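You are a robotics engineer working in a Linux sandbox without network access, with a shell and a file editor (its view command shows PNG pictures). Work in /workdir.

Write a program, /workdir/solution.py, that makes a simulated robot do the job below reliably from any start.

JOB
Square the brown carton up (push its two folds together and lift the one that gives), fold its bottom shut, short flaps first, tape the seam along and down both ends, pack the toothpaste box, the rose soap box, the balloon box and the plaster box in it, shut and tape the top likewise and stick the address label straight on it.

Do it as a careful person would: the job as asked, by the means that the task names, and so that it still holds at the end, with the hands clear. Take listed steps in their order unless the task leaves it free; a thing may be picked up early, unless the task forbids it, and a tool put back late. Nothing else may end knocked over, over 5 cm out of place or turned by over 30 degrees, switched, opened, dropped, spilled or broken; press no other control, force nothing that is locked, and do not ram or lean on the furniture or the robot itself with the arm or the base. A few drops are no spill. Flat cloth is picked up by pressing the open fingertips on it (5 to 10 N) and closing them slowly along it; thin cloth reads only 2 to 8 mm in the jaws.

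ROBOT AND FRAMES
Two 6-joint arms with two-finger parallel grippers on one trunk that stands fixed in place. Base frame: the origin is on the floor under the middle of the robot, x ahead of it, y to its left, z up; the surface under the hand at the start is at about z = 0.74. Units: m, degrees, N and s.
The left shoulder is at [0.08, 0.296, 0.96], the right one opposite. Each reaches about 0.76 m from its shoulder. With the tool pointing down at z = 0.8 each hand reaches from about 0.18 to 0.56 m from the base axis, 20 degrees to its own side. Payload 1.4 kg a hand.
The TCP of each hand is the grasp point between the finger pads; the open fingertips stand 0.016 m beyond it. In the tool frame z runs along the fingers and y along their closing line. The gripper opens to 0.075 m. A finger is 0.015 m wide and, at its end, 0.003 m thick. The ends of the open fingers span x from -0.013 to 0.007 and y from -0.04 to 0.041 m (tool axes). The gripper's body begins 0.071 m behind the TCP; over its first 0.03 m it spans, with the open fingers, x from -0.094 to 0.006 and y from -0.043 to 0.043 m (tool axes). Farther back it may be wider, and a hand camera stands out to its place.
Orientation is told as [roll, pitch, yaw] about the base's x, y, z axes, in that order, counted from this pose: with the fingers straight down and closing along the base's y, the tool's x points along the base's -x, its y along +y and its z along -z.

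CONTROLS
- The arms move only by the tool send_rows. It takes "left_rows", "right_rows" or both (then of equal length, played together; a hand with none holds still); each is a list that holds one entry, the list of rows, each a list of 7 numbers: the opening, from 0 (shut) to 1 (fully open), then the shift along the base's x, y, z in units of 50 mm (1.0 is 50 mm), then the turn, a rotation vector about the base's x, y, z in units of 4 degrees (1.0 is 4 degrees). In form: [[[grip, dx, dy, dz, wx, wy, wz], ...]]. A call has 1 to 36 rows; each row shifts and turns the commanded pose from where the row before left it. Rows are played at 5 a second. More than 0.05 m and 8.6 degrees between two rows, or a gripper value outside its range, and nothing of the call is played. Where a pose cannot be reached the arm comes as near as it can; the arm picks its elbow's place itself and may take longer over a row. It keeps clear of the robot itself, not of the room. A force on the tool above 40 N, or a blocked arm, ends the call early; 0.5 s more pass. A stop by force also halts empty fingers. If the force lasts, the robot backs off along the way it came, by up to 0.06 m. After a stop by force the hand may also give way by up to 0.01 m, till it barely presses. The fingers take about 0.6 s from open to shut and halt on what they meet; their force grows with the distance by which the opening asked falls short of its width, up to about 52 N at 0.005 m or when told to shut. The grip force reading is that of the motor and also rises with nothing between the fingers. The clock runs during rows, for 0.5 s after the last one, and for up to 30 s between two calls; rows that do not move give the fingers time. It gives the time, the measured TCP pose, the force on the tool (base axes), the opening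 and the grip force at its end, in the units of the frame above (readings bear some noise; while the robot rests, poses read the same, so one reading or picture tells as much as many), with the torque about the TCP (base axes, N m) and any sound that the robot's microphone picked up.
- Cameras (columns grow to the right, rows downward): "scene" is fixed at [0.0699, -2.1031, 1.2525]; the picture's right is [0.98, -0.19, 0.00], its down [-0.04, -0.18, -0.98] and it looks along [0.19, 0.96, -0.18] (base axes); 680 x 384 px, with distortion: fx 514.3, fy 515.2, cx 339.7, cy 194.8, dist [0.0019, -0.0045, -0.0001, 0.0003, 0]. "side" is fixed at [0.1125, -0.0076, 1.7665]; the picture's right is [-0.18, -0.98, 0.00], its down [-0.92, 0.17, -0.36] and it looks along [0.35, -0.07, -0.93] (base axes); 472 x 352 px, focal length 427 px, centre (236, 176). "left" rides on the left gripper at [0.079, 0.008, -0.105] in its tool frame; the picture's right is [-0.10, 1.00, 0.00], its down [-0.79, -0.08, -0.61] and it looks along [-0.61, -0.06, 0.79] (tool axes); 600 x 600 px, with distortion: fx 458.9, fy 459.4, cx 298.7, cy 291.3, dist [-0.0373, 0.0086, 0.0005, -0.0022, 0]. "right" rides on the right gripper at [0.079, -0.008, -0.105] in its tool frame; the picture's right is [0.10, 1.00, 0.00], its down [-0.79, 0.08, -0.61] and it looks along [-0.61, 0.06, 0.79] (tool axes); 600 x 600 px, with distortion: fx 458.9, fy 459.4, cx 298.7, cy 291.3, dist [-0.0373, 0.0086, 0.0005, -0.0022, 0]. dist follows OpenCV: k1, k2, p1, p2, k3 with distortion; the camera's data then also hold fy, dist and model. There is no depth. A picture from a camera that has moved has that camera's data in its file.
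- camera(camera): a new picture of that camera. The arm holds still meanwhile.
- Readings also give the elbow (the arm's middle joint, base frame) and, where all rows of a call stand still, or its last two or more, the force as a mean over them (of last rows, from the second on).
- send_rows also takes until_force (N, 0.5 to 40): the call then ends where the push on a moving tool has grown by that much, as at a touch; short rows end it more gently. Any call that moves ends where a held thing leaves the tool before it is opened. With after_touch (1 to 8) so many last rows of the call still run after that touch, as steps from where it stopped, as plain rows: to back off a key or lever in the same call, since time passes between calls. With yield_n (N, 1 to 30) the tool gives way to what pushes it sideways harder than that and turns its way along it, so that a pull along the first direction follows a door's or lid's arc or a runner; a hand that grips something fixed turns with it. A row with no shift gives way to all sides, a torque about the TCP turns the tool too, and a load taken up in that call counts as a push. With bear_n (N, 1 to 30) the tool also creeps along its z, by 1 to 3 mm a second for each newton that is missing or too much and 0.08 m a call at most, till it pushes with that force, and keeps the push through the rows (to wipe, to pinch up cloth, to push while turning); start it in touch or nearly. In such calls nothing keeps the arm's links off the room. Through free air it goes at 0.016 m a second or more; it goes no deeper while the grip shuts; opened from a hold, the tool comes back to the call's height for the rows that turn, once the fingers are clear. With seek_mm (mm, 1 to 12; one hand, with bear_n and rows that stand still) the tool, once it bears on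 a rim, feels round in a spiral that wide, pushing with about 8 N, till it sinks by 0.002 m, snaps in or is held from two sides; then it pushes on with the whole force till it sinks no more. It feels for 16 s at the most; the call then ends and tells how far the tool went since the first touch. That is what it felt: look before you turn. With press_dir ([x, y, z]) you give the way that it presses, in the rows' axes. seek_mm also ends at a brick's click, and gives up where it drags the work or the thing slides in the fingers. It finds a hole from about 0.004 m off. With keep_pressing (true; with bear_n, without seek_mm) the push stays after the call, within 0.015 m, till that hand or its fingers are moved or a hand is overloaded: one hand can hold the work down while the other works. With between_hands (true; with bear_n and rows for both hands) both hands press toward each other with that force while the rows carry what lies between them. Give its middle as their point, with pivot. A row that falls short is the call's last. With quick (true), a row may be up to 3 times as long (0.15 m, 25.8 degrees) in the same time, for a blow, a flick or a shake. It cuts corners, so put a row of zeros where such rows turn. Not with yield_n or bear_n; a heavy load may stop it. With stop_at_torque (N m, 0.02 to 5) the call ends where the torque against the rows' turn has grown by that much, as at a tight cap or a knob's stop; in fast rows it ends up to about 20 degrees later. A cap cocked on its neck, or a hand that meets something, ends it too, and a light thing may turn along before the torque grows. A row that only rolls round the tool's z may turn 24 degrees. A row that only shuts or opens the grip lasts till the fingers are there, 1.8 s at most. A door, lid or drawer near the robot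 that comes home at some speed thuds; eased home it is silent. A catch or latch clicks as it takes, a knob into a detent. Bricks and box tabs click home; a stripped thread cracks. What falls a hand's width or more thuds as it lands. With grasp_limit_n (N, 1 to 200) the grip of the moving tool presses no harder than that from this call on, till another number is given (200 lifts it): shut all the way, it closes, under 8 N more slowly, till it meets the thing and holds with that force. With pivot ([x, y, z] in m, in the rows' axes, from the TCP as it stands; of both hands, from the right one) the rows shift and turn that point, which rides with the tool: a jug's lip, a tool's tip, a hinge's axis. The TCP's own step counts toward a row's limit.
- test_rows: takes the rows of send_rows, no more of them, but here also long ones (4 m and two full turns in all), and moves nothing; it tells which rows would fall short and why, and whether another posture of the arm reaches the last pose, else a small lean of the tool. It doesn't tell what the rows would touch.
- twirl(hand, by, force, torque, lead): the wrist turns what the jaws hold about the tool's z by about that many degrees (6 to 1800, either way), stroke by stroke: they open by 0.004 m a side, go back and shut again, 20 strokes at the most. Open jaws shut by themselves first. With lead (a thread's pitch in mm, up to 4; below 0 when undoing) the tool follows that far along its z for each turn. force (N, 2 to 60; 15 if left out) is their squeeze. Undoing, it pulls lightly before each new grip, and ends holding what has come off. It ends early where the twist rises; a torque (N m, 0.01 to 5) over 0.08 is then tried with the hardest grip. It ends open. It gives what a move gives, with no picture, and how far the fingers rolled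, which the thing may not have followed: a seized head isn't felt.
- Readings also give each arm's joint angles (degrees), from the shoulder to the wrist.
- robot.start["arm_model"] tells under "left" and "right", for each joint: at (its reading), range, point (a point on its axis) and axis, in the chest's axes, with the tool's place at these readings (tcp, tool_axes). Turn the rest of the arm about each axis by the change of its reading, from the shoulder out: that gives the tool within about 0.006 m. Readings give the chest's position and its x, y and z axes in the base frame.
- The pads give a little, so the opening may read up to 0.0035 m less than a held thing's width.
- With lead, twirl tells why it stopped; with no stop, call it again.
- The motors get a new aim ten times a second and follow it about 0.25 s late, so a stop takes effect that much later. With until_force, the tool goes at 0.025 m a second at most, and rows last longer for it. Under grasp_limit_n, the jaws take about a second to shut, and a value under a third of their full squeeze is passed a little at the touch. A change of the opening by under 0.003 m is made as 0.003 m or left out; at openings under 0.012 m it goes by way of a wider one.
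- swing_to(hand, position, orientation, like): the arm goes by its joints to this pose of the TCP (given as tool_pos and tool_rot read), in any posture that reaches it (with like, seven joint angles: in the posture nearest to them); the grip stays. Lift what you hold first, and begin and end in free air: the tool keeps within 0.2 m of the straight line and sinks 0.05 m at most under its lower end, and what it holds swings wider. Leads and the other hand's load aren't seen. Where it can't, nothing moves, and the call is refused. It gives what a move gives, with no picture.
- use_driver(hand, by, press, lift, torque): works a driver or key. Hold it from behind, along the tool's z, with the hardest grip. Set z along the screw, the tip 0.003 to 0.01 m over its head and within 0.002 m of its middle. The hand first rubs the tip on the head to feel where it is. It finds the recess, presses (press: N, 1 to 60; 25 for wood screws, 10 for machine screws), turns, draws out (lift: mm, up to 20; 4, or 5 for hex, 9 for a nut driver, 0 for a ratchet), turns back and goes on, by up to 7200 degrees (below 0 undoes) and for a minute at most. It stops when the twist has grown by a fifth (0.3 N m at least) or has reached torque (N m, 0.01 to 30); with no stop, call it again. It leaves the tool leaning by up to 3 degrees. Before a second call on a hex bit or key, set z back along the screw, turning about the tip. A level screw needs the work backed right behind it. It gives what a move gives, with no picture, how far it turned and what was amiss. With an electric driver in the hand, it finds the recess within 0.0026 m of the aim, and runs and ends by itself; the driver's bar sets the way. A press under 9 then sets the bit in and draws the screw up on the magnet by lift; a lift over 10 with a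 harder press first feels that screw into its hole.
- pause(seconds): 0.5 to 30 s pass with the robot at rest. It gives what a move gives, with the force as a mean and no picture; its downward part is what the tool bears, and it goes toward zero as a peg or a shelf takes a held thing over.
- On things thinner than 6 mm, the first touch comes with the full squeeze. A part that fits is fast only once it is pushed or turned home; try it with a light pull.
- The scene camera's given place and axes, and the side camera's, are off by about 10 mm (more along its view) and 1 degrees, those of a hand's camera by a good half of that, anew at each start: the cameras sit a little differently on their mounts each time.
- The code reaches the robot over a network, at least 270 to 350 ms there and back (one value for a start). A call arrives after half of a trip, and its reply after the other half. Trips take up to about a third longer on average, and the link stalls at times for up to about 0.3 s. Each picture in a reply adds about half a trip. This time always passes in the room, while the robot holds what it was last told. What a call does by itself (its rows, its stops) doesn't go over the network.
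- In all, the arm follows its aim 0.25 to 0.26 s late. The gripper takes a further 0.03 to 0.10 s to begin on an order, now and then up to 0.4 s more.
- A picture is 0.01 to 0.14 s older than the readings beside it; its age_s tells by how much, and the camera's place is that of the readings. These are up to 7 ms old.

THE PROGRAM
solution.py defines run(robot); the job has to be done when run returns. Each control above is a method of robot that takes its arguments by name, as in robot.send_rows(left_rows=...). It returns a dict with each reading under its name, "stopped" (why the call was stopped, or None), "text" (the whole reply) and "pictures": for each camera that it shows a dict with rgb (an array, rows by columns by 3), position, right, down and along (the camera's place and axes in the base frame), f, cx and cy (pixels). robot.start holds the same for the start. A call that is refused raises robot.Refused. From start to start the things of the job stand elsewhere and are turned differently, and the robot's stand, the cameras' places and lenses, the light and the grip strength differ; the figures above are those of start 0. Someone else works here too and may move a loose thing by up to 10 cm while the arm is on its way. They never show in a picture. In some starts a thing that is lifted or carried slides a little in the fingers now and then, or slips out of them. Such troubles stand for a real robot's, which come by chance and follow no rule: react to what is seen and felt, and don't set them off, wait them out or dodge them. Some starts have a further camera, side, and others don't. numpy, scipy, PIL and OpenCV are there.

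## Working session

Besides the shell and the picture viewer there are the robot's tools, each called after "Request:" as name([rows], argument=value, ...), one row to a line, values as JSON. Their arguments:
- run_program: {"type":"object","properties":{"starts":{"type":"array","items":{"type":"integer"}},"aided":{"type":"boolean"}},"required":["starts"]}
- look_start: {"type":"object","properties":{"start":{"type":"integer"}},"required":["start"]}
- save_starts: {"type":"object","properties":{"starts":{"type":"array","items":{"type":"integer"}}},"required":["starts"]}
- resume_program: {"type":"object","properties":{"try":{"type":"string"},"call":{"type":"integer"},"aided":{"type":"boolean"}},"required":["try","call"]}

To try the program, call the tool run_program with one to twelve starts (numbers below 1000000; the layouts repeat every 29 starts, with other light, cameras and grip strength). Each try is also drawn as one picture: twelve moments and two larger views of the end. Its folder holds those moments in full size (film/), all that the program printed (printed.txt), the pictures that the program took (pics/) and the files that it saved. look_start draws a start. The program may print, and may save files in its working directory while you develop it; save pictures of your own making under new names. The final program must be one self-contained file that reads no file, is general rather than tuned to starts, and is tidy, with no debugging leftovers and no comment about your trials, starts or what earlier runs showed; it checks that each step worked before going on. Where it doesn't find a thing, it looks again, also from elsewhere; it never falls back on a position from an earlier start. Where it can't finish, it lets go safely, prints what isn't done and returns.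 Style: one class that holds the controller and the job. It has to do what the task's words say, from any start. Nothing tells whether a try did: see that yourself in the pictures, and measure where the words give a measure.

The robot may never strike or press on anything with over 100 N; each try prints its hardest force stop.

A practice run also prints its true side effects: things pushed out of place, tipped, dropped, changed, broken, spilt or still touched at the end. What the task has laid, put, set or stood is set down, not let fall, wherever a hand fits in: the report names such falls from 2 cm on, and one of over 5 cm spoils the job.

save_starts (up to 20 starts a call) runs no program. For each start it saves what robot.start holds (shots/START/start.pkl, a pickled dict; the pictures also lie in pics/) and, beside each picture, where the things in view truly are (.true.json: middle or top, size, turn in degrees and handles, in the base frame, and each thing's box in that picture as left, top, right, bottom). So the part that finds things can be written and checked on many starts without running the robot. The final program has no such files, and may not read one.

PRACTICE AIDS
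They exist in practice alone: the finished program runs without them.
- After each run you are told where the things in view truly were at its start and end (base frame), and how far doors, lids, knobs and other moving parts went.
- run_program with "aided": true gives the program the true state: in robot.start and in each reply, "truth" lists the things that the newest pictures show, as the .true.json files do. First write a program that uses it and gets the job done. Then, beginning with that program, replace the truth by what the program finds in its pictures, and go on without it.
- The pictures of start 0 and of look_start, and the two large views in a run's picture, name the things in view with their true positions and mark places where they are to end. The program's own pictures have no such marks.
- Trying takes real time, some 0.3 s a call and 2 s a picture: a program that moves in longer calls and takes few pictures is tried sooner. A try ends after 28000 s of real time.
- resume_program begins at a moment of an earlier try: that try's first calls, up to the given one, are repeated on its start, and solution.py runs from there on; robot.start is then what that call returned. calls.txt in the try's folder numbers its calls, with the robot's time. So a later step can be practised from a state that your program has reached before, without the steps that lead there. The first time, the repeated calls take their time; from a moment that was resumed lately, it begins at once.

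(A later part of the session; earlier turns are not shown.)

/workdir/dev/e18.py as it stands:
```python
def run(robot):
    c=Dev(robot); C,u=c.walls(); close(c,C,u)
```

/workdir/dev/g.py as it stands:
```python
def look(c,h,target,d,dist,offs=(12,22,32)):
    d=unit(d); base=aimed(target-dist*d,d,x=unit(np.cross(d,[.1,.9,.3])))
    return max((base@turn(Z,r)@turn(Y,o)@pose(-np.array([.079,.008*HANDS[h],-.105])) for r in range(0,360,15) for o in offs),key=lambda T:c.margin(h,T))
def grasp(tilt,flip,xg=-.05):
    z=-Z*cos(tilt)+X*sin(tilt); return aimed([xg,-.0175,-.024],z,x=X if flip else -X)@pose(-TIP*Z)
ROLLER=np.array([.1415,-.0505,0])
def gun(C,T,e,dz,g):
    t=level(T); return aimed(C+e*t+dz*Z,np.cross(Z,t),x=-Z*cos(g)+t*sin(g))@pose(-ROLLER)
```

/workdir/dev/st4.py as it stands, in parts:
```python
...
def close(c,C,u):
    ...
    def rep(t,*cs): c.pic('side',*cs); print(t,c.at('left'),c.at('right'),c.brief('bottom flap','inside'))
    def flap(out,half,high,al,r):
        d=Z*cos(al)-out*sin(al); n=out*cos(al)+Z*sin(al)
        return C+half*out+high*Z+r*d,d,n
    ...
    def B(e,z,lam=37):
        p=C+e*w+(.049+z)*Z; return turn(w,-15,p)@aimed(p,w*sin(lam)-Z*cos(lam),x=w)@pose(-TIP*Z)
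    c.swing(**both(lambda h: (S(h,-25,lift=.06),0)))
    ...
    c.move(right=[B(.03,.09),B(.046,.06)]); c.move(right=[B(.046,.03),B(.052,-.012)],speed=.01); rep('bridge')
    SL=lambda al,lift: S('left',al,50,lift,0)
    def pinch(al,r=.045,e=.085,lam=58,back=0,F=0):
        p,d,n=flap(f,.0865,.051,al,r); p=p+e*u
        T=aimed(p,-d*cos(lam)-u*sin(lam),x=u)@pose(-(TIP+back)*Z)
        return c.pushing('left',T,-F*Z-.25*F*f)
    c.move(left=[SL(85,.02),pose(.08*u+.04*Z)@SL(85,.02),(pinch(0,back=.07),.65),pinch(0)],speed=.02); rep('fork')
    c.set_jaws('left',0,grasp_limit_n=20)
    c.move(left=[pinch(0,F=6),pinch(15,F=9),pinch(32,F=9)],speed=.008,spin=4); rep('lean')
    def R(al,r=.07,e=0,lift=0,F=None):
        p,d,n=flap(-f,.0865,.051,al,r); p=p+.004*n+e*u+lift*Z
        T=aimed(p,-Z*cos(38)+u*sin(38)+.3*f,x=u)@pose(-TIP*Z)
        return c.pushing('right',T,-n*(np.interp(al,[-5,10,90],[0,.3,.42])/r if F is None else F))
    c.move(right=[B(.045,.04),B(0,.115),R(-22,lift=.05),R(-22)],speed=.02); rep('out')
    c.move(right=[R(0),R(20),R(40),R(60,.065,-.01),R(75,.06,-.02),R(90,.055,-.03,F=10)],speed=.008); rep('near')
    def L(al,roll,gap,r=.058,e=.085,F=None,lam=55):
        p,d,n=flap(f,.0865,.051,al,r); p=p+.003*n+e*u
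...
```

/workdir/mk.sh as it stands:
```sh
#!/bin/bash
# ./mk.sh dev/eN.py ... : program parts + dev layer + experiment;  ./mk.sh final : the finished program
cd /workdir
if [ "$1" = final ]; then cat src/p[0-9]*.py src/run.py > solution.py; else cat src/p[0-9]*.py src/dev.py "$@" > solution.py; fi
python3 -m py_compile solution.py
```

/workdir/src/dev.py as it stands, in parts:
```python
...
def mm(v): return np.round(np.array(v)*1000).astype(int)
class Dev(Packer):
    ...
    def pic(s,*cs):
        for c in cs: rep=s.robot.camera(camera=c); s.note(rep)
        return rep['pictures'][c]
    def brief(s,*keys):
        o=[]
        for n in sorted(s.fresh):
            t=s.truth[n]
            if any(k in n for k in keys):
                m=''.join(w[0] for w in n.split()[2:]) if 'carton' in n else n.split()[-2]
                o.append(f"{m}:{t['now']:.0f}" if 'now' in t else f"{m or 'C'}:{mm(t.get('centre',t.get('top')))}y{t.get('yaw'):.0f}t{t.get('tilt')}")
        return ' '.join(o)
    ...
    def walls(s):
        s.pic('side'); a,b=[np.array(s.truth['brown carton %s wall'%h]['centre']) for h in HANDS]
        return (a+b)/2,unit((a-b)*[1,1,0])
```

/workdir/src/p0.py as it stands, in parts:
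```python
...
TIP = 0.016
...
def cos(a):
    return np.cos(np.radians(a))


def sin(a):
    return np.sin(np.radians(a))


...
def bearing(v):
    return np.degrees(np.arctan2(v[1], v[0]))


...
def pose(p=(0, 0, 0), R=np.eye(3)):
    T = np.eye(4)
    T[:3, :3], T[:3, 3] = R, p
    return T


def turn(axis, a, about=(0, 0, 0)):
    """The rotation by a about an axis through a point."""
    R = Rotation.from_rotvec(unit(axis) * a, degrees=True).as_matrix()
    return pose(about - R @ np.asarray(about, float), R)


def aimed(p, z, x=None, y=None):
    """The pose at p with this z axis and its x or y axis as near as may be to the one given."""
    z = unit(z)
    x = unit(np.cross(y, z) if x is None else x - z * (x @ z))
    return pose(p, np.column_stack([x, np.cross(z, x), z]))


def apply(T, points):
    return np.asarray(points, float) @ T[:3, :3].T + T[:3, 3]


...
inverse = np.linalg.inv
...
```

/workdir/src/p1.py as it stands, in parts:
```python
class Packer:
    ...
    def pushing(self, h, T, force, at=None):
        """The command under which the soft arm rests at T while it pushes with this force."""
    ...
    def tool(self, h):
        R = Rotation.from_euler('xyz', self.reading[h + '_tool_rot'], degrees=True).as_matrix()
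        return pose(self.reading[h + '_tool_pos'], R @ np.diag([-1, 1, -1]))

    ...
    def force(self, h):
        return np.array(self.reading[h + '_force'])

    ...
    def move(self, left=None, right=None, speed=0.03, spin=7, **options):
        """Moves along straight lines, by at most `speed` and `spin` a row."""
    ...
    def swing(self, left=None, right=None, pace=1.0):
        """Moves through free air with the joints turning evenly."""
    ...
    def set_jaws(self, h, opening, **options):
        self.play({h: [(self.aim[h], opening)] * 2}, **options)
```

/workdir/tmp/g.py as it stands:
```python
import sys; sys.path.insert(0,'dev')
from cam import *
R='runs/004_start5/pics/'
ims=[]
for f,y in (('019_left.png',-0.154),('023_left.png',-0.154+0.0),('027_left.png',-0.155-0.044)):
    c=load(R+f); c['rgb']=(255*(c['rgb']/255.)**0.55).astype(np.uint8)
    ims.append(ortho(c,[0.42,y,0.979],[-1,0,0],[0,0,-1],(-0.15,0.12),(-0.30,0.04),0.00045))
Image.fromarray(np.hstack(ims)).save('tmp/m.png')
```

Request:
resume_program(try="028_start3", call=46, aided=true)

```text
start 3: the program ran to its end; ended at 139 s after 23 calls; force stops 0; side effects: sa carton left bottom is still touched; sa carton back bottom is still touched; sa carton front bottom is still touched; picture: runs/038_start3/film.png
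truly, at the start (base frame, m): toothpaste box middle [0.31, 0.191, 0.756], turned 104.0 degrees; brown carton inside top [0.405, -0.005, 0.828], turned -90.0 degrees; rose soap box middle [0.419, 0.245, 0.755], turned 168.0 degrees; balloon box middle [0.351, 0.367, 0.758], turned 138.0 degrees; plaster box middle [0.335, -0.37, 0.753], turned -93.0 degrees; address label middle [0.535, 0.24, 0.815], turned -90.0 degrees; blue tape gun middle [0.484, -0.441, 0.769], turned 10.0 degrees; brown carton right bottom flap middle [0.36, -0.21, 0.745], turned to -0.0 degrees (shut 90.0, open 0.0); brown carton back bottom flap middle [0.356, -0.175, 0.752], turned to 0.0 degrees (shut 90.0, open 0.0); brown carton right wall middle [0.45, -0.21, 0.745], turned to 2.0 degrees (shut 90.0, open 0.0); brown carton back wall middle [0.45, -0.175, 0.752], turned to 178.0 degrees (shut 90.0, open 0.0); brown carton right top flap middle [0.54, -0.21, 0.745], turned to -0.0 degrees (shut 90.0, open 0.0); brown carton back top flap middle [0.544, -0.175, 0.752], turned to 0.0 degrees (shut 90.0, open 0.0)
truly, at the end (base frame, m): brown carton middle [0.343, -0.098, 0.876], turned -64.0 degrees; toothpaste box middle [0.31, 0.191, 0.756], turned 104.0 degrees; brown carton inside top [0.421, -0.059, 0.921], turned -64.0 degrees; rose soap box middle [0.419, 0.245, 0.755], turned 168.0 degrees; balloon box middle [0.351, 0.367, 0.758], turned 138.0 degrees; plaster box middle [0.335, -0.37, 0.753], turned -93.0 degrees; address label middle [0.535, 0.24, 0.815], turned -90.0 degrees; brown carton left bottom flap middle [0.386, 0.014, 0.915], turned to 101.0 degrees (shut 90.0, open 0.0); brown carton front bottom flap middle [0.345, -0.097, 0.97], turned to 2.4 degrees (shut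 90.0, open 0.0); brown carton left wall middle [0.366, 0.051, 0.876], turned to 90.9 degrees (shut 90.0, open 0.0); brown carton back bottom flap middle [0.486, -0.024, 0.968], turned to 17.1 degrees (shut 90.0, open 0.0); brown carton back wall middle [0.497, -0.018, 0.876], turned to 89.1 degrees (shut 90.0, open 0.0); brown carton right bottom flap middle [0.455, -0.13, 0.931], turned to 78.6 degrees (shut 90.0, open 0.0); brown carton left top flap middle [0.366, 0.051, 0.786], turned to -0.0 degrees (shut 90.0, open 0.0); brown carton right wall middle [0.474, -0.167, 0.876], turned to 90.9 degrees (shut 90.0, open 0.0); brown carton back top flap middle [0.503, -0.016, 0.782], turned to -8.9 degrees (shut 90.0, open 0.0)
truly, parts that move: brown carton right bottom flap turns from 90 (shut) to 0 (open) degrees: -0 at the start, -0 to 117.9 on the way, 78.6 at the end; brown carton back bottom flap turns from 90 (shut) to 0 (open) degrees: 0 at the start, -0.5 to 31.7 on the way, 17.1 at the end; brown carton right wall turns from 90 (shut) to 0 (open) degrees: 2 at the start, 2 to 90.9 on the way, 90.9 at the end; brown carton back wall turns from 90 (shut) to 0 (open) degrees: 178 at the start, 89.1 to 178 on the way, 89.1 at the end; brown carton right top flap turns from 90 (shut) to 0 (open) degrees: -0 at the start, -0 to -0 on the way, 0 at the end; brown carton back top flap turns from 90 (shut) to 0 (open) degrees: 0 at the start, -8.9 to 1.3 on the way, -8.9 at the end; brown carton left wall turns from 90 (shut) to 0 (open) degrees: 87.7 at the start, 87.7 to 90.9 on the way, 90.9 at the end; brown carton left bottom flap turns from 90 (shut) to 0 (open) degrees: 0.1 at the start, 0.1 to 132.7 on the way, 101 at the end
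shorts l tip[440  37 894] F[-2 -1  2] w0 r tip[ 437 -123  897] F[1 2 4] w0 bbf:0 fbf:0 i:[408 -38 921]y-92tNone lbf:133 rbf:118
turned l tip[437  26 916] F[ 0 -1  2] w0 r tip[ 413  -83 1054] F[-2  0 -2] w0 bbf:0 fbf:0 i:[408 -37 921]y-92tNone lbf:106 rbf:63
bridge l tip[437  26 916] F[0 0 2] w0 r tip[399  11 917] F[ 0 -1  2] w0 bbf:0 fbf:0 i:[408 -37 921]y-92tNone lbf:106 rbf:100
fork l tip[497  40 974] F[-2  1  1] w49 r tip[399  11 917] F[0 0 3] w0 bbf:0 fbf:0 i:[408 -37 921]y-92tNone lbf:94 rbf:100
lean l tip[470  42 962] F[ 4  0 10] w3 r tip[398  12 917] F[0 0 2] w0 bbf:30 fbf:0 i:[403 -37 921]y-92tNone lbf:94 rbf:100
out l tip[470  42 962] F[ 2 -1  8] w3 r tip[287 -37 993] F[0 0 1] w0 bbf:30 fbf:0 i:[404 -38 921]y-91tNone lbf:82 rbf:88
near l tip[483  51 961] F[4 2 8] w5 r tip[354 -78 910] F[-4  0  2] w0 bbf:32 fbf:3 i:[437 -41 921]y-80tNone lbf:84 rbf:87
far l tip[450  53 931] F[ 6  3 13] w57 r tip[346 -84 902] F[-4 -3  3] w0 bbf:23 fbf:2 i:[427 -43 921]y-72tNone lbf:90 rbf:87
held l tip[433  53 926] F[ 5  1 11] w56 r tip[ 369 -142 1009] F[-1  0  0] w0 bbf:17 fbf:2 i:[421 -59 921]y-64tNone lbf:101 rbf:79
```

```bash
cd /workdir
sed -n 47,64p runs/038_start3/calls.txt | tr '\n' ';'
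python3 - <<'E'
s=open('dev/st4.py').read()
s=s.replace("def pinch(al,r=.045,e=.085","def pinch(al,r=.055,e=.08").replace("F*Z-.25*F*f","F*Z-.3*F*f").replace("pinch(15,F=9),pinch(32,F=9)","pinch(15,F=8),pinch(32,F=7)")
a=s.index("    def R(")
s=s[:a]+'''    def R(al,r=.07,e=.06,lift=0,F=None):
        p,d,n=flap(-f,.0865,.051,al,r); p=p+.004*n+e*u+lift*Z
        T=aimed(p,-Z*cos(33)+w*sin(33)+.3*f,x=w)@pose(-TIP*Z)
        return c.pushing('right',T,-n*(np.interp(al,[-5,10,90],[0,.3,.42])/r if F is None else F))
    def L(al,roll,gap,r=.057,e=.08,F=None,lam=55,back=0):
        p,d,n=flap(f,.0865,.051,al,r); p=p+.003*n+e*u
        up=Z*cos(roll)-f*sin(roll); side=f*cos(roll)+Z*sin(roll)
        T=aimed(p-gap/2*side,-up*cos(lam)-u*sin(lam),x=u)@pose(-TIP*Z)
        return c.pushing('left',T,-n*(.38/r if F is None else F)-back*f),gap/.075
    c.move(right=[B(.045,.04),B(0,.115),R(-22,e=.02,lift=.05),R(-22),R(0)],speed=.02); rep('out')
    c.move(left=[pinch(42,F=7),L(45,40,.012),L(50,20,.025),L(58,5,.032)],right=R(8),speed=.008,spin=4); rep('far1')
    c.move(left=[L(58,5,.032,back=1)]*3+[L(58,5,.032)],right=[R(20),R(35),R(50,e=.05),R(65,.065,.03),R(78,.06,.01),R(90,.055,-.01,F=10)],speed=.008); rep('near')
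    c.move(left=[L(65,0,.045),L(80,0,.056),L(90,0,.056,F=16)],speed=.008,spin=4); rep('far')
    c.move(right=R(90,.055,-.08,lift=.08,F=0)); rep('held')
'''
open('dev/st4.py','w').write(s)
E
./mk.sh dev/st4.py dev/e18.py
```

```text
47 82.9 s camera;48 86.7 s send_rows;49 92.1 s send_rows;50 92.5 s camera;51 97.1 s send_rows;52 102.5 s send_rows;53 102.8 s camera;54 104.8 s send_rows;55 107.2 s send_rows;56 107.5 s camera;57 111.7 s send_rows;58 112.1 s camera;59 116.8 s send_rows;60 119.8 s send_rows;61 120.1 s camera;62 124.5 s send_rows;63 124.8 s camera;64 131.0 s send_rows;
```

Request:
resume_program(try="028_start3", call=46, aided=true)

```text
start 3: the program ran to its end; ended at 141 s after 25 calls; force stops 0; side effects: sa carton back is still touched; sa carton left bottom is still touched; sa carton back bottom is still touched; picture: runs/039_start3/film.png
truly, at the start (base frame, m): toothpaste box middle [0.31, 0.191, 0.756], turned 104.0 degrees; brown carton inside top [0.405, -0.005, 0.828], turned -90.0 degrees; rose soap box middle [0.419, 0.245, 0.755], turned 168.0 degrees; balloon box middle [0.351, 0.367, 0.758], turned 138.0 degrees; plaster box middle [0.335, -0.37, 0.753], turned -93.0 degrees; address label middle [0.535, 0.24, 0.815], turned -90.0 degrees; blue tape gun middle [0.484, -0.441, 0.769], turned 10.0 degrees; brown carton right bottom flap middle [0.36, -0.21, 0.745], turned to -0.0 degrees (shut 90.0, open 0.0); brown carton back bottom flap middle [0.356, -0.175, 0.752], turned to 0.0 degrees (shut 90.0, open 0.0); brown carton right wall middle [0.45, -0.21, 0.745], turned to 2.0 degrees (shut 90.0, open 0.0); brown carton back wall middle [0.45, -0.175, 0.752], turned to 178.0 degrees (shut 90.0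, open 0.0); brown carton right top flap middle [0.54, -0.21, 0.745], turned to -0.0 degrees (shut 90.0, open 0.0); brown carton back top flap middle [0.544, -0.175, 0.752], turned to 0.0 degrees (shut 90.0, open 0.0)
truly, at the end (base frame, m): brown carton middle [0.31, -0.092, 0.876], turned -77.0 degrees; toothpaste box middle [0.31, 0.191, 0.756], turned 104.0 degrees; brown carton inside top [0.394, -0.072, 0.921], turned -77.0 degrees; rose soap box middle [0.419, 0.245, 0.755], turned 168.0 degrees; balloon box middle [0.351, 0.367, 0.758], turned 138.0 degrees; plaster box middle [0.335, -0.37, 0.753], turned -93.0 degrees; address label middle [0.535, 0.24, 0.815], turned -90.0 degrees; brown carton left bottom flap middle [0.377, 0.009, 0.916], turned to 99.1 degrees (shut 90.0, open 0.0); brown carton left wall middle [0.366, 0.05, 0.876], turned to 92.1 degrees (shut 90.0, open 0.0); brown carton front bottom flap middle [0.342, -0.084, 0.955], turned to 49.7 degrees (shut 90.0, open 0.0); brown carton back bottom flap middle [0.464, -0.049, 0.968], turned to 18.2 degrees (shut 90.0, open 0.0); brown carton right bottom flap middle [0.41, -0.146, 0.924], turned to 88.8 degrees (shut 90.0, open 0.0); brown carton back wall middle [0.477, -0.046, 0.876], turned to 87.9 degrees (shut 90.0, open 0.0); brown carton left top flap middle [0.366, 0.05, 0.786], turned to -0.0 degrees (shut 90.0, open 0.0); brown carton right wall middle [0.421, -0.187, 0.876], turned to 92.1 degrees (shut 90.0, open 0.0); brown carton back top flap middle [0.48, -0.045, 0.783], turned to -4.4 degrees (shut 90.0, open 0.0)
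truly, parts that move: brown carton right bottom flap turns from 90 (shut) to 0 (open) degrees: -0 at the start, -0 to 118.6 on the way, 88.8 at the end; brown carton back bottom flap turns from 90 (shut) to 0 (open) degrees: 0 at the start, -0.6 to 31.4 on the way, 18.2 at the end; brown carton right wall turns from 90 (shut) to 0 (open) degrees: 2 at the start, 2 to 92.1 on the way, 92.1 at the end; brown carton back wall turns from 90 (shut) to 0 (open) degrees: 178 at the start, 87.9 to 178 on the way, 87.9 at the end; brown carton right top flap turns from 90 (shut) to 0 (open) degrees: -0 at the start, -0 to -0 on the way, 0 at the end; brown carton back top flap turns from 90 (shut) to 0 (open) degrees: 0 at the start, -4.4 to 1.5 on the way, -4.4 at the end; brown carton left wall turns from 90 (shut) to 0 (open) degrees: 87.7 at the start, 87.7 to 92.1 on the way, 92.1 at the end; brown carton left bottom flap turns from 90 (shut) to 0 (open) degrees: 0.1 at the start, 0.1 to 131.6 on the way, 99.1 at the end
shorts l tip[440  36 895] F[ 0 -2  3] w0 r tip[ 437 -124  897] F[0 2 5] w0 bbf:0 fbf:0 i:[408 -38 921]y-92tNone lbf:132 rbf:119
turned l tip[437  26 916] F[-1 -1  2] w0 r tip[ 412  -83 1054] F[2 0 0] w0 bbf:0 fbf:0 i:[408 -38 921]y-92tNone lbf:106 rbf:63
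bridge l tip[437  26 916] F[ 0 -1  2] w0 r tip[399  11 917] F[ 0 -1  3] w0 bbf:0 fbf:0 i:[408 -38 921]y-92tNone lbf:106 rbf:100
fork l tip[497  34 983] F[0 0 0] w49 r tip[399  11 917] F[ 0 -1  3] w0 bbf:0 fbf:0 i:[408 -38 921]y-92tNone lbf:95 rbf:100
lean l tip[466  36 972] F[ 5 -1  7] w3 r tip[398  12 917] F[-1  0  2] w0 bbf:31 fbf:0 i:[403 -38 921]y-92tNone lbf:94 rbf:100
out l tip[466  36 972] F[ 4 -2  5] w3 r tip[317  24 997] F[-4 -1 -1] w0 bbf:31 fbf:2 i:[404 -39 921]y-91tNone lbf:82 rbf:88
far1 l tip[452  39 964] F[4 4 8] w32 r tip[327  21 996] F[-4 -2  0] w0 bbf:31 fbf:6 i:[409 -37 921]y-88tNone lbf:83 rbf:88
near l tip[433  35 959] F[3 0 3] w32 r tip[368 -51 926] F[0 3 6] w0 bbf:26 fbf:88 i:[398 -70 921]y-77tNone lbf:90 rbf:90
far l tip[428  44 927] F[ 5  1 16] w56 r tip[365 -53 924] F[-2  2  6] w0 bbf:18 fbf:90 i:[395 -71 921]y-77tNone lbf:99 rbf:90
held l tip[427  44 926] F[ 3  0 14] w56 r tip[ 371 -118 1015] F[2 0 2] w0 bbf:18 fbf:50 i:[394 -72 921]y-77tNone lbf:99 rbf:89
```

```bash
cd /workdir
python3 - <<'E'
s=open('dev/st4.py').read()
s=s.replace("def pinch(al,r=.055,e=.08,lam=58","def pinch(al,r=.055,e=.086,lam=62").replace("pinch(15,F=8),pinch(32,F=7)","pinch(15,F=8),pinch(32,F=7),pinch(47,F=7)")
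s=s.replace("p=C+e*w+(.049+z)*Z; return turn(w,-15,p)","p=C+e*w+(.049+z)*Z-.008*f; return turn(w,-10,p)")
s=s.replace("B(.045,.04),B(0,.115),R(-22,e=.02,lift=.05),R(-22),R(0)","B(.035,.02),B(-.03,.115),R(-22,e=0,lift=.05),R(-22,e=.04),R(-3,e=.05)")
s=s.replace("c.move(left=[pinch(42,F=7),L(45,40,.012),L(50,20,.025),L(58,5,.032)],right=R(8),speed=.008,spin=4); rep('far1')","c.move(left=[L(49,42,.012),L(53,20,.025),L(58,5,.032)],right=R(5),speed=.008,spin=4); rep('far1')")
s=s.replace("r=.057,e=.08,F=None,lam=55","r=.06,e=.086,F=None,lam=58").replace("(.38/r if","(.45/r if")
open('dev/st4.py','w').write(s)
E
./mk.sh dev/st4.py dev/e18.py
```

```text
(no output)
```

Request:
resume_program(try="028_start3", call=46, aided=true)

```text
start 3: the program ran to its end; ended at 142 s after 25 calls; force stops 0; side effects: sa carton back bottom is still touched; sa carton front bottom is still touched; picture: runs/040_start3/film.png
truly, at the start (base frame, m): toothpaste box middle [0.31, 0.191, 0.756], turned 104.0 degrees; brown carton inside top [0.405, -0.005, 0.828], turned -90.0 degrees; rose soap box middle [0.419, 0.245, 0.755], turned 168.0 degrees; balloon box middle [0.351, 0.367, 0.758], turned 138.0 degrees; plaster box middle [0.335, -0.37, 0.753], turned -93.0 degrees; address label middle [0.535, 0.24, 0.815], turned -90.0 degrees; blue tape gun middle [0.484, -0.441, 0.769], turned 10.0 degrees; brown carton right bottom flap middle [0.36, -0.21, 0.745], turned to -0.0 degrees (shut 90.0, open 0.0); brown carton back bottom flap middle [0.356, -0.175, 0.752], turned to 0.0 degrees (shut 90.0, open 0.0); brown carton right wall middle [0.45, -0.21, 0.745], turned to 2.0 degrees (shut 90.0, open 0.0); brown carton back wall middle [0.45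, -0.175, 0.752], turned to 178.0 degrees (shut 90.0, open 0.0); brown carton right top flap middle [0.54, -0.21, 0.745], turned to -0.0 degrees (shut 90.0, open 0.0); brown carton back top flap middle [0.544, -0.175, 0.752], turned to 0.0 degrees (shut 90.0, open 0.0)
truly, at the end (base frame, m): brown carton middle [0.311, -0.052, 0.876], turned -88.0 degrees; toothpaste box middle [0.31, 0.191, 0.756], turned 104.0 degrees; brown carton inside top [0.398, -0.05, 0.921], turned -88.0 degrees; rose soap box middle [0.419, 0.245, 0.755], turned 168.0 degrees; balloon box middle [0.351, 0.367, 0.758], turned 138.0 degrees; plaster box middle [0.335, -0.37, 0.753], turned -93.0 degrees; address label middle [0.535, 0.24, 0.815], turned -90.0 degrees; brown carton left bottom flap middle [0.397, 0.031, 0.923], turned to 90.0 degrees (shut 90.0, open 0.0); brown carton left wall middle [0.394, 0.074, 0.876], turned to 91.3 degrees (shut 90.0, open 0.0); brown carton back bottom flap middle [0.441, -0.045, 0.928], turned to 88.4 degrees (shut 90.0, open 0.0); brown carton right bottom flap middle [0.399, -0.127, 0.923], turned to 90.0 degrees (shut 90.0, open 0.0); brown carton front bottom flap middle [0.354, -0.051, 0.927], turned to 90.3 degrees (shut 90.0, open 0.0); brown carton back wall middle [0.484, -0.044, 0.876], turned to 88.7 degrees (shut 90.0, open 0.0); brown carton left top flap middle [0.394, 0.074, 0.786], turned to -0.0 degrees (shut 90.0, open 0.0); brown carton right wall middle [0.401, -0.17, 0.876], turned to 91.3 degrees (shut 90.0, open 0.0); brown carton back top flap middle [0.487, -0.044, 0.783], turned to -3.5 degrees (shut 90.0, open 0.0)
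truly, parts that move: brown carton right bottom flap turns from 90 (shut) to 0 (open) degrees: -0 at the start, -0 to 117.6 on the way, 90 at the end; brown carton back bottom flap turns from 90 (shut) to 0 (open) degrees: 0 at the start, -0.7 to 88.4 on the way, 88.4 at the end; brown carton right wall turns from 90 (shut) to 0 (open) degrees: 2 at the start, 2 to 91.3 on the way, 91.3 at the end; brown carton back wall turns from 90 (shut) to 0 (open) degrees: 178 at the start, 88.7 to 178 on the way, 88.7 at the end; brown carton right top flap turns from 90 (shut) to 0 (open) degrees: -0 at the start, -0 to -0 on the way, 0 at the end; brown carton back top flap turns from 90 (shut) to 0 (open) degrees: 0 at the start, -3.5 to 1.4 on the way, -3.5 at the end; brown carton left wall turns from 90 (shut) to 0 (open) degrees: 87.7 at the start, 87.7 to 91.3 on the way, 91.3 at the end; brown carton left bottom flap turns from 90 (shut) to 0 (open) degrees: 0.1 at the start, 0.1 to 131.7 on the way, 90 at the end
shorts l tip[440  36 894] F[ 0 -2  3] w0 r tip[ 437 -122  897] F[0 2 4] w0 bbf:0 fbf:0 i:[408 -38 921]y-92tNone lbf:132 rbf:118
turned l tip[437  26 916] F[ 1 -2  1] w0 r tip[ 404  -81 1054] F[-2  0 -1] w0 bbf:0 fbf:0 i:[408 -37 921]y-92tNone lbf:107 rbf:62
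bridge l tip[437  26 916] F[ 0 -1  2] w0 r tip[391  11 917] F[ 1 -1  3] w0 bbf:0 fbf:0 i:[408 -37 921]y-92tNone lbf:107 rbf:99
fork l tip[498  40 981] F[1 0 0] w49 r tip[391  11 917] F[0 0 3] w0 bbf:0 fbf:0 i:[408 -37 921]y-92tNone lbf:95 rbf:99
lean l tip[454  43 963] F[ 6 -2  4] w3 r tip[389  12 918] F[-2 -1  2] w0 bbf:46 fbf:0 i:[402 -36 921]y-91tNone lbf:95 rbf:99
out l tip[453  43 962] F[ 3 -1  5] w3 r tip[316  13 998] F[-2 -2  0] w0 bbf:45 fbf:1 i:[404 -38 921]y-89tNone lbf:85 rbf:89
far1 l tip[437  45 961] F[1 4 7] w33 r tip[325  21 997] F[-5  0 -2] w0 bbf:47 fbf:10 i:[398 -35 921]y-92tNone lbf:86 rbf:89
near l tip[429  43 959] F[0 1 6] w33 r tip[375 -51 929] F[1 5 6] w0 bbf:52 fbf:85 i:[397 -50 921]y-88tNone lbf:89 rbf:90
far l tip[414  46 930] F[ 1  0 16] w56 r tip[373 -56 923] F[0 1 4] w0 bbf:88 fbf:90 i:[397 -50 921]y-88tNone lbf:90 rbf:90
held l tip[414  46 930] F[ 0  0 16] w56 r tip[ 374 -118 1013] F[-1  0 -1] w0 bbf:88 fbf:90 i:[398 -50 921]y-88tNone lbf:90 rbf:90
```

```bash
cd /workdir
tail -1 runs/040_start3/calls.txt
cat >> dev/g.py <<'E'
def gunpose(c):
    c.pic('side'); t=c.truth['blue tape gun']; return pose(t['centre'])@turn(Z,t['yaw'])
def fetch(c):
    G=gunpose(c); H=grasp(30,0,-.055); up=lambda z,T: pose(z*Z)@T
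    c.swing(right=(up(.12,G@H),.7)); c.move(right=[up(.03,G@H),G@H],speed=.012); c.set_jaws('right',0,grasp_limit_n=200)
    G2=pose([.44,-.47,.769])@turn(Z,90)
    c.move(right=[up(.06,G@H),up(.06,G2@H)],speed=.02,spin=6); c.move(right=up(.002,G2@H),speed=.008); c.set_jaws('right',.7); c.move(right=up(.1,G2@H))
    G=gunpose(c); H=grasp(0,1)
    c.swing(right=up(.09,G@H)); c.move(right=[up(.03,G@H),G@H],speed=.012); c.set_jaws('right',0)
    c.move(right=up(.15,G@H),speed=.015); c.pic('side'); print(c.brief('gun'),mm(up(.15,G)[:3,3]))
E
cat > dev/e19.py <<'E'
def run(robot):
    c=Dev(robot)
    c.opening['left']=.056/.075
    fetch(c); H=grasp(0,1)
    C,u=c.walls(); C[2]=.929; T=bearing(u); print(C,T)
    def G(e,dz,g,F=(0,0)):
        P=gun(C,T,e,dz,g); return c.pushing('right',P@H,F[0]*u-F[1]*Z,apply(P,ROLLER))
    def rep(tag,*cs):
        P=c.tool('right')@inverse(H); r=apply(P,ROLLER)-C; c.pic('side',*cs)
        print(tag,'e,f,z',mm([r@u,r@np.cross(u,Z),r[2]]),'g',round(np.degrees(np.arctan2(P[:3,0]@u,-P[2,0]))),np.round(c.force('right')),c.brief('gun','inside','front bottom','back bottom'),[n for n in c.fresh if 'tape' in n and 'gun' not in n])
        return r@u,r[2]
    c.swing(right=G(-.19,.0,5),pace=.7); c.move(right=G(-.165,-.05,5)); rep('air','scene')
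    c.move(right=G(-.10,-.05,5),until_force=2.5,speed=.004); e,_=rep('touch')
    c.move(right=G(e,-.05,5,(4,0))); robot.pause(seconds=1); rep('press','scene')
    c.move(right=G(e,-.01,0,(4,0)),speed=.005); rep('edge','scene')
    c.move(right=[G(e+.004,.002,-5,(3,3)),G(e+.012,.004,-10,(1,6)),G(-.09,.004,-20,(1,7))],speed=.004); rep('top','scene')
    c.move(right=G(-.03,.004,-25,(1,7)),speed=.005); rep('mid','scene','left')
    c.move(right=G(-.03,.04,-25),speed=.005); rep('lift','scene','left')
E
./mk.sh dev/g.py dev/e19.py
```

```text
71 141.9 s camera
```

Request:
resume_program(try="040_start3", call=71, aided=true)

```text
start 3: the program crashed; ended at 143 s after 1 calls; force stops 0; side effects: sa carton back bottom is still touched; sa carton front bottom is still touched; picture: runs/041_start3/film.png
truly, at the start (base frame, m): toothpaste box middle [0.31, 0.191, 0.756], turned 104.0 degrees; brown carton inside top [0.405, -0.005, 0.828], turned -90.0 degrees; rose soap box middle [0.419, 0.245, 0.755], turned 168.0 degrees; balloon box middle [0.351, 0.367, 0.758], turned 138.0 degrees; plaster box middle [0.335, -0.37, 0.753], turned -93.0 degrees; address label middle [0.535, 0.24, 0.815], turned -90.0 degrees; blue tape gun middle [0.484, -0.441, 0.769], turned 10.0 degrees; brown carton right bottom flap middle [0.36, -0.21, 0.745], turned to -0.0 degrees (shut 90.0, open 0.0); brown carton back bottom flap middle [0.356, -0.175, 0.752], turned to 0.0 degrees (shut 90.0, open 0.0); brown carton right wall middle [0.45, -0.21, 0.745], turned to 2.0 degrees (shut 90.0, open 0.0); brown carton back wall middle [0.45, -0.175, 0.752], turned to 178.0 degrees (shut 90.0, open 0.0); brown carton right top flap middle [0.54, -0.21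, 0.745], turned to -0.0 degrees (shut 90.0, open 0.0); brown carton back top flap middle [0.544, -0.175, 0.752], turned to 0.0 degrees (shut 90.0, open 0.0)
truly, at the end (base frame, m): brown carton middle [0.311, -0.052, 0.876], turned -88.0 degrees; toothpaste box middle [0.31, 0.191, 0.756], turned 104.0 degrees; brown carton inside top [0.398, -0.05, 0.921], turned -88.0 degrees; rose soap box middle [0.419, 0.245, 0.755], turned 168.0 degrees; balloon box middle [0.351, 0.367, 0.758], turned 138.0 degrees; plaster box middle [0.335, -0.37, 0.753], turned -93.0 degrees; address label middle [0.535, 0.24, 0.815], turned -90.0 degrees; brown carton left bottom flap middle [0.397, 0.031, 0.923], turned to 90.0 degrees (shut 90.0, open 0.0); brown carton left wall middle [0.394, 0.074, 0.876], turned to 91.3 degrees (shut 90.0, open 0.0); brown carton back bottom flap middle [0.441, -0.045, 0.928], turned to 88.4 degrees (shut 90.0, open 0.0); brown carton right bottom flap middle [0.399, -0.127, 0.923], turned to 90.0 degrees (shut 90.0, open 0.0); brown carton front bottom flap middle [0.354, -0.051, 0.927], turned to 90.3 degrees (shut 90.0, open 0.0); brown carton back wall middle [0.484, -0.044, 0.876], turned to 88.7 degrees (shut 90.0, open 0.0); brown carton left top flap middle [0.394, 0.074, 0.786], turned to -0.0 degrees (shut 90.0, open 0.0); brown carton right wall middle [0.401, -0.17, 0.876], turned to 91.3 degrees (shut 90.0, open 0.0); brown carton back top flap middle [0.487, -0.044, 0.783], turned to -3.5 degrees (shut 90.0, open 0.0)
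truly, parts that move: brown carton right bottom flap turns from 90 (shut) to 0 (open) degrees: -0 at the start, -0 to 117.6 on the way, 90 at the end; brown carton back bottom flap turns from 90 (shut) to 0 (open) degrees: 0 at the start, -0.7 to 88.4 on the way, 88.4 at the end; brown carton right wall turns from 90 (shut) to 0 (open) degrees: 2 at the start, 2 to 91.3 on the way, 91.3 at the end; brown carton back wall turns from 90 (shut) to 0 (open) degrees: 178 at the start, 88.7 to 178 on the way, 88.7 at the end; brown carton right top flap turns from 90 (shut) to 0 (open) degrees: -0 at the start, -0 to -0 on the way, 0 at the end; brown carton back top flap turns from 90 (shut) to 0 (open) degrees: 0 at the start, -3.5 to 1.4 on the way, -3.5 at the end; brown carton left wall turns from 90 (shut) to 0 (open) degrees: 87.7 at the start, 87.7 to 91.3 on the way, 91.3 at the end; brown carton left bottom flap turns from 90 (shut) to 0 (open) degrees: 0.1 at the start, 0.1 to 131.7 on the way, 90 at the end
Traceback (most recent call last):
  File "solution.py", line 292, in run
    fetch(c); H=grasp(0,1)
    ~~~~~^^^
  File "solution.py", line 282, in fetch
    G=gunpose(c); H=grasp(30,0,-.055); up=lambda z,T: pose(z*Z)@T
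  File "solution.py", line 280, in gunpose
    c.pic('side'); t=c.truth['blue tape gun']; return pose(t['centre'])@turn(Z,t['yaw'])
                     ~~~~~~~^^^^^^^^^^^^^^^^^
KeyError: 'blue tape gun'
```

```bash
cd /workdir && python3 - <<'E'
s=open('dev/g.py').read()
s=s.replace("def gunpose(c):\n    c.pic('side'); t=c.truth['blue tape gun']; return","def gunpose(c,G):\n    for cam in ('side','right','scene'):\n        c.pic(cam)\n        if 'blue tape gun' in c.fresh: break\n    else: print('gun not seen'); return G\n    t=c.truth['blue tape gun']; return")
s=s.replace("G=gunpose(c); H=grasp(30","G=gunpose(c,pose([.484,-.441,.769])@turn(Z,10)); H=grasp(30").replace("G=gunpose(c); H=grasp(0","G=gunpose(c,G2); H=grasp(0")
open('dev/g.py','w').write(s)
E
./mk.sh dev/g.py dev/e19.py
```

```text
(no output)
```

Request:
resume_program(try="040_start3", call=71, aided=true)

```text
start 3: the program ran to its end; ended at 212 s after 41 calls; force stops 0; side effects: sa carton back bottom is still touched; sa gun is still touched; sa carton front bottom is still touched; picture: runs/042_start3/film.png
truly, at the start (base frame, m): toothpaste box middle [0.31, 0.191, 0.756], turned 104.0 degrees; brown carton inside top [0.405, -0.005, 0.828], turned -90.0 degrees; rose soap box middle [0.419, 0.245, 0.755], turned 168.0 degrees; balloon box middle [0.351, 0.367, 0.758], turned 138.0 degrees; plaster box middle [0.335, -0.37, 0.753], turned -93.0 degrees; address label middle [0.535, 0.24, 0.815], turned -90.0 degrees; blue tape gun middle [0.484, -0.441, 0.769], turned 10.0 degrees; brown carton right bottom flap middle [0.36, -0.21, 0.745], turned to -0.0 degrees (shut 90.0, open 0.0); brown carton back bottom flap middle [0.356, -0.175, 0.752],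 turned to 0.0 degrees (shut 90.0, open 0.0); brown carton right wall middle [0.45, -0.21, 0.745], turned to 2.0 degrees (shut 90.0, open 0.0); brown carton back wall middle [0.45, -0.175, 0.752], turned to 178.0 degrees (shut 90.0, open 0.0); brown carton right top flap middle [0.54, -0.21, 0.745], turned to -0.0 degrees (shut 90.0, open 0.0); brown carton back top flap middle [0.544, -0.175, 0.752], turned to 0.0 degrees (shut 90.0, open 0.0)
truly, at the end (base frame, m): brown carton middle [0.291, 0.024, 0.879], turned -93.0 degrees; toothpaste box middle [0.307, 0.214, 0.756], turned 101.0 degrees; rose soap box middle [0.419, 0.245, 0.755], turned 168.0 degrees; balloon box middle [0.351, 0.367, 0.758], turned 138.0 degrees; plaster box middle [0.335, -0.37, 0.753], turned -93.0 degrees; address label middle [0.535, 0.24, 0.815], turned -90.0 degrees; brown carton back bottom flap middle [0.431, 0.02, 0.957], turned to 50.7 degrees (shut 90.0, open 0.0); brown carton left bottom flap middle [0.381, 0.1, 0.926], turned to 88.1 degrees (shut 90.0, open 0.0); blue tape gun middle [0.385, -0.084, 1.12], turned -92.0 degrees; brown carton back wall middle [0.464, 0.016, 0.879], turned to 90.0 degrees (shut 90.0, open 0.0); brown carton front bottom flap middle [0.329, 0.024, 0.951], turned to 61.7 degrees (shut 90.0, open 0.0); brown carton left wall middle [0.383, 0.142, 0.876], turned to 90.0 degrees (shut 90.0, open 0.0); brown carton right bottom flap middle [0.374, -0.057, 0.93], turned to 88.1 degrees (shut 90.0, open 0.0); brown carton right wall middle [0.372, -0.102, 0.882], turned to 90.0 degrees (shut 90.0, open 0.0); brown carton back top flap middle [0.465, 0.014, 0.786], turned to -1.6 degrees (shut 90.0, open 0.0); brown carton front top flap middle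 [0.291, 0.022, 0.786], turned to 1.1 degrees (shut 90.0, open 0.0)
truly, parts that move: brown carton right bottom flap turns from 90 (shut) to 0 (open) degrees: -0 at the start, -0 to 90 on the way, 88.1 at the end; brown carton back bottom flap turns from 90 (shut) to 0 (open) degrees: 0 at the start, 0 to 90.2 on the way, 50.7 at the end; brown carton right wall turns from 90 (shut) to 0 (open) degrees: 2 at the start, 2 to 91.3 on the way, 90 at the end; brown carton back wall turns from 90 (shut) to 0 (open) degrees: 178 at the start, 88.7 to 178 on the way, 90 at the end; brown carton right top flap turns from 90 (shut) to 0 (open) degrees: -0 at the start, -0 to -0 on the way, -0 at the end; brown carton back top flap turns from 90 (shut) to 0 (open) degrees: 0 at the start, -3.5 to 0 on the way, -1.6 at the end; brown carton left bottom flap turns from 90 (shut) to 0 (open) degrees: 90 at the start, 88.1 to 90 on the way, 88.1 at the end; brown carton left wall turns from 90 (shut) to 0 (open) degrees: 91.3 at the start, 90 to 91.3 on the way, 90 at the end
gun not seen
  !! 152s reach right -11 [ 458 -533  819] [ -35   64   45   90   66 -129]
  !! 156s reach right -11 [ 458 -533  761] [ -35   68   51   80   66 -129]
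  !! 160s reach right -11 [ 458 -533  859] [ -35   64   36   99   66 -129]
tape:[ 456 -475  909]y76t3 [ 454 -469  919]
[ 0.398 -0.048  0.929] 91.40862873533848
air e,f,z [-168    0  -51] g 4 [-0. -1. -3.] tape:[ 394 -272 1020]y80t91 bbf:90 fbf:90 i:[399 -50 921]y-88tNone []
touch e,f,z [-155  -19  -72] g 2 [-0.  0. -3.] tape:[ 385 -253 1001]y118t87 bbf:77 fbf:84 i:[399 -50 921]y-88tNone []
press e,f,z [-141   -3  -50] g 7 [-0. -2. -4.] tape:[ 393 -254 1018]y85t91 bbf:77 fbf:84 i:[395 -45 921]y-91tNone []
edge e,f,z [-135    5   -4] g 3 [-1. -2. -4.] tape:[ 396 -239 1069]y67t93 bbf:77 fbf:84 i:[394 -45 921]y-91tNone []
   >> 202s heard: rip
top e,f,z [-123  -11   -6] g -27 [-1. -4. -3.] tape:[ 384 -154 1072]y-95t88 bbf:80 fbf:86 i:[390 -25 929]y-93tNone []
   >> 206s heard: rip
mid e,f,z [-71  -2  10] g -33 [ 0. -8. -3.] tape:[ 384  -88 1084]y-92t91 bbf:72 fbf:75 []
lift e,f,z [-66  -1  46] g -32 [-1. -4. -6.] tape:[ 385  -84 1120]y-92t91 bbf:51 fbf:62 []
```

```bash
cd /workdir
cat runs/042_start3/calls.txt | sed -n 85,112p | tr '\n' ';'; python3 - <<'E'
import glob
from PIL import Image
a=sorted(glob.glob('runs/042_start3/pics/*_scene.png'))[-6:]; b=sorted(glob.glob('runs/042_start3/pics/*_side.png'))[-6:]; l=sorted(glob.glob('runs/042_start3/pics/*_left.png'))[-2:]
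print(Image.open(a[0]).size)
W=Image.new('RGB',(1800,1300))
for i,f in enumerate(a):
    im=Image.open(f).convert('RGB'); W.paste(im.resize((600,int(600*im.size[1]/im.size[0]))),(i%3*600,i//3*400))
for i,f in enumerate(b[-2:]): W.paste(Image.open(f).convert('RGB').resize((450,336)),(i*450,820))
for i,f in enumerate(l): W.paste(Image.open(f).convert('RGB').rotate(180).resize((450,450)),(900+i*450,820))
W.save('tmp/m.png')
E
```

```text
85 171.9 s send_rows;86 174.8 s send_rows;87 175.1 s camera;88 175.6 s camera;89 181.4 s send_rows;90 182.6 s send_rows;91 183.0 s camera;92 183.4 s camera;93 186.1 s send_rows;94 186.4 s camera;95 187.8 s send_rows;96 189.6 s pause;97 189.9 s camera;98 190.3 s camera;99 193.3 s send_rows;100 193.7 s camera;101 194.2 s camera;102 201.6 s send_rows;103 201.9 s camera;104 202.3 s camera;105 206.5 s send_rows;106 206.8 s camera;107 207.3 s camera;108 207.8 s camera;109 210.8 s send_rows;110 211.1 s camera;111 211.6 s camera;112 212.0 s camera;(680, 384)
```

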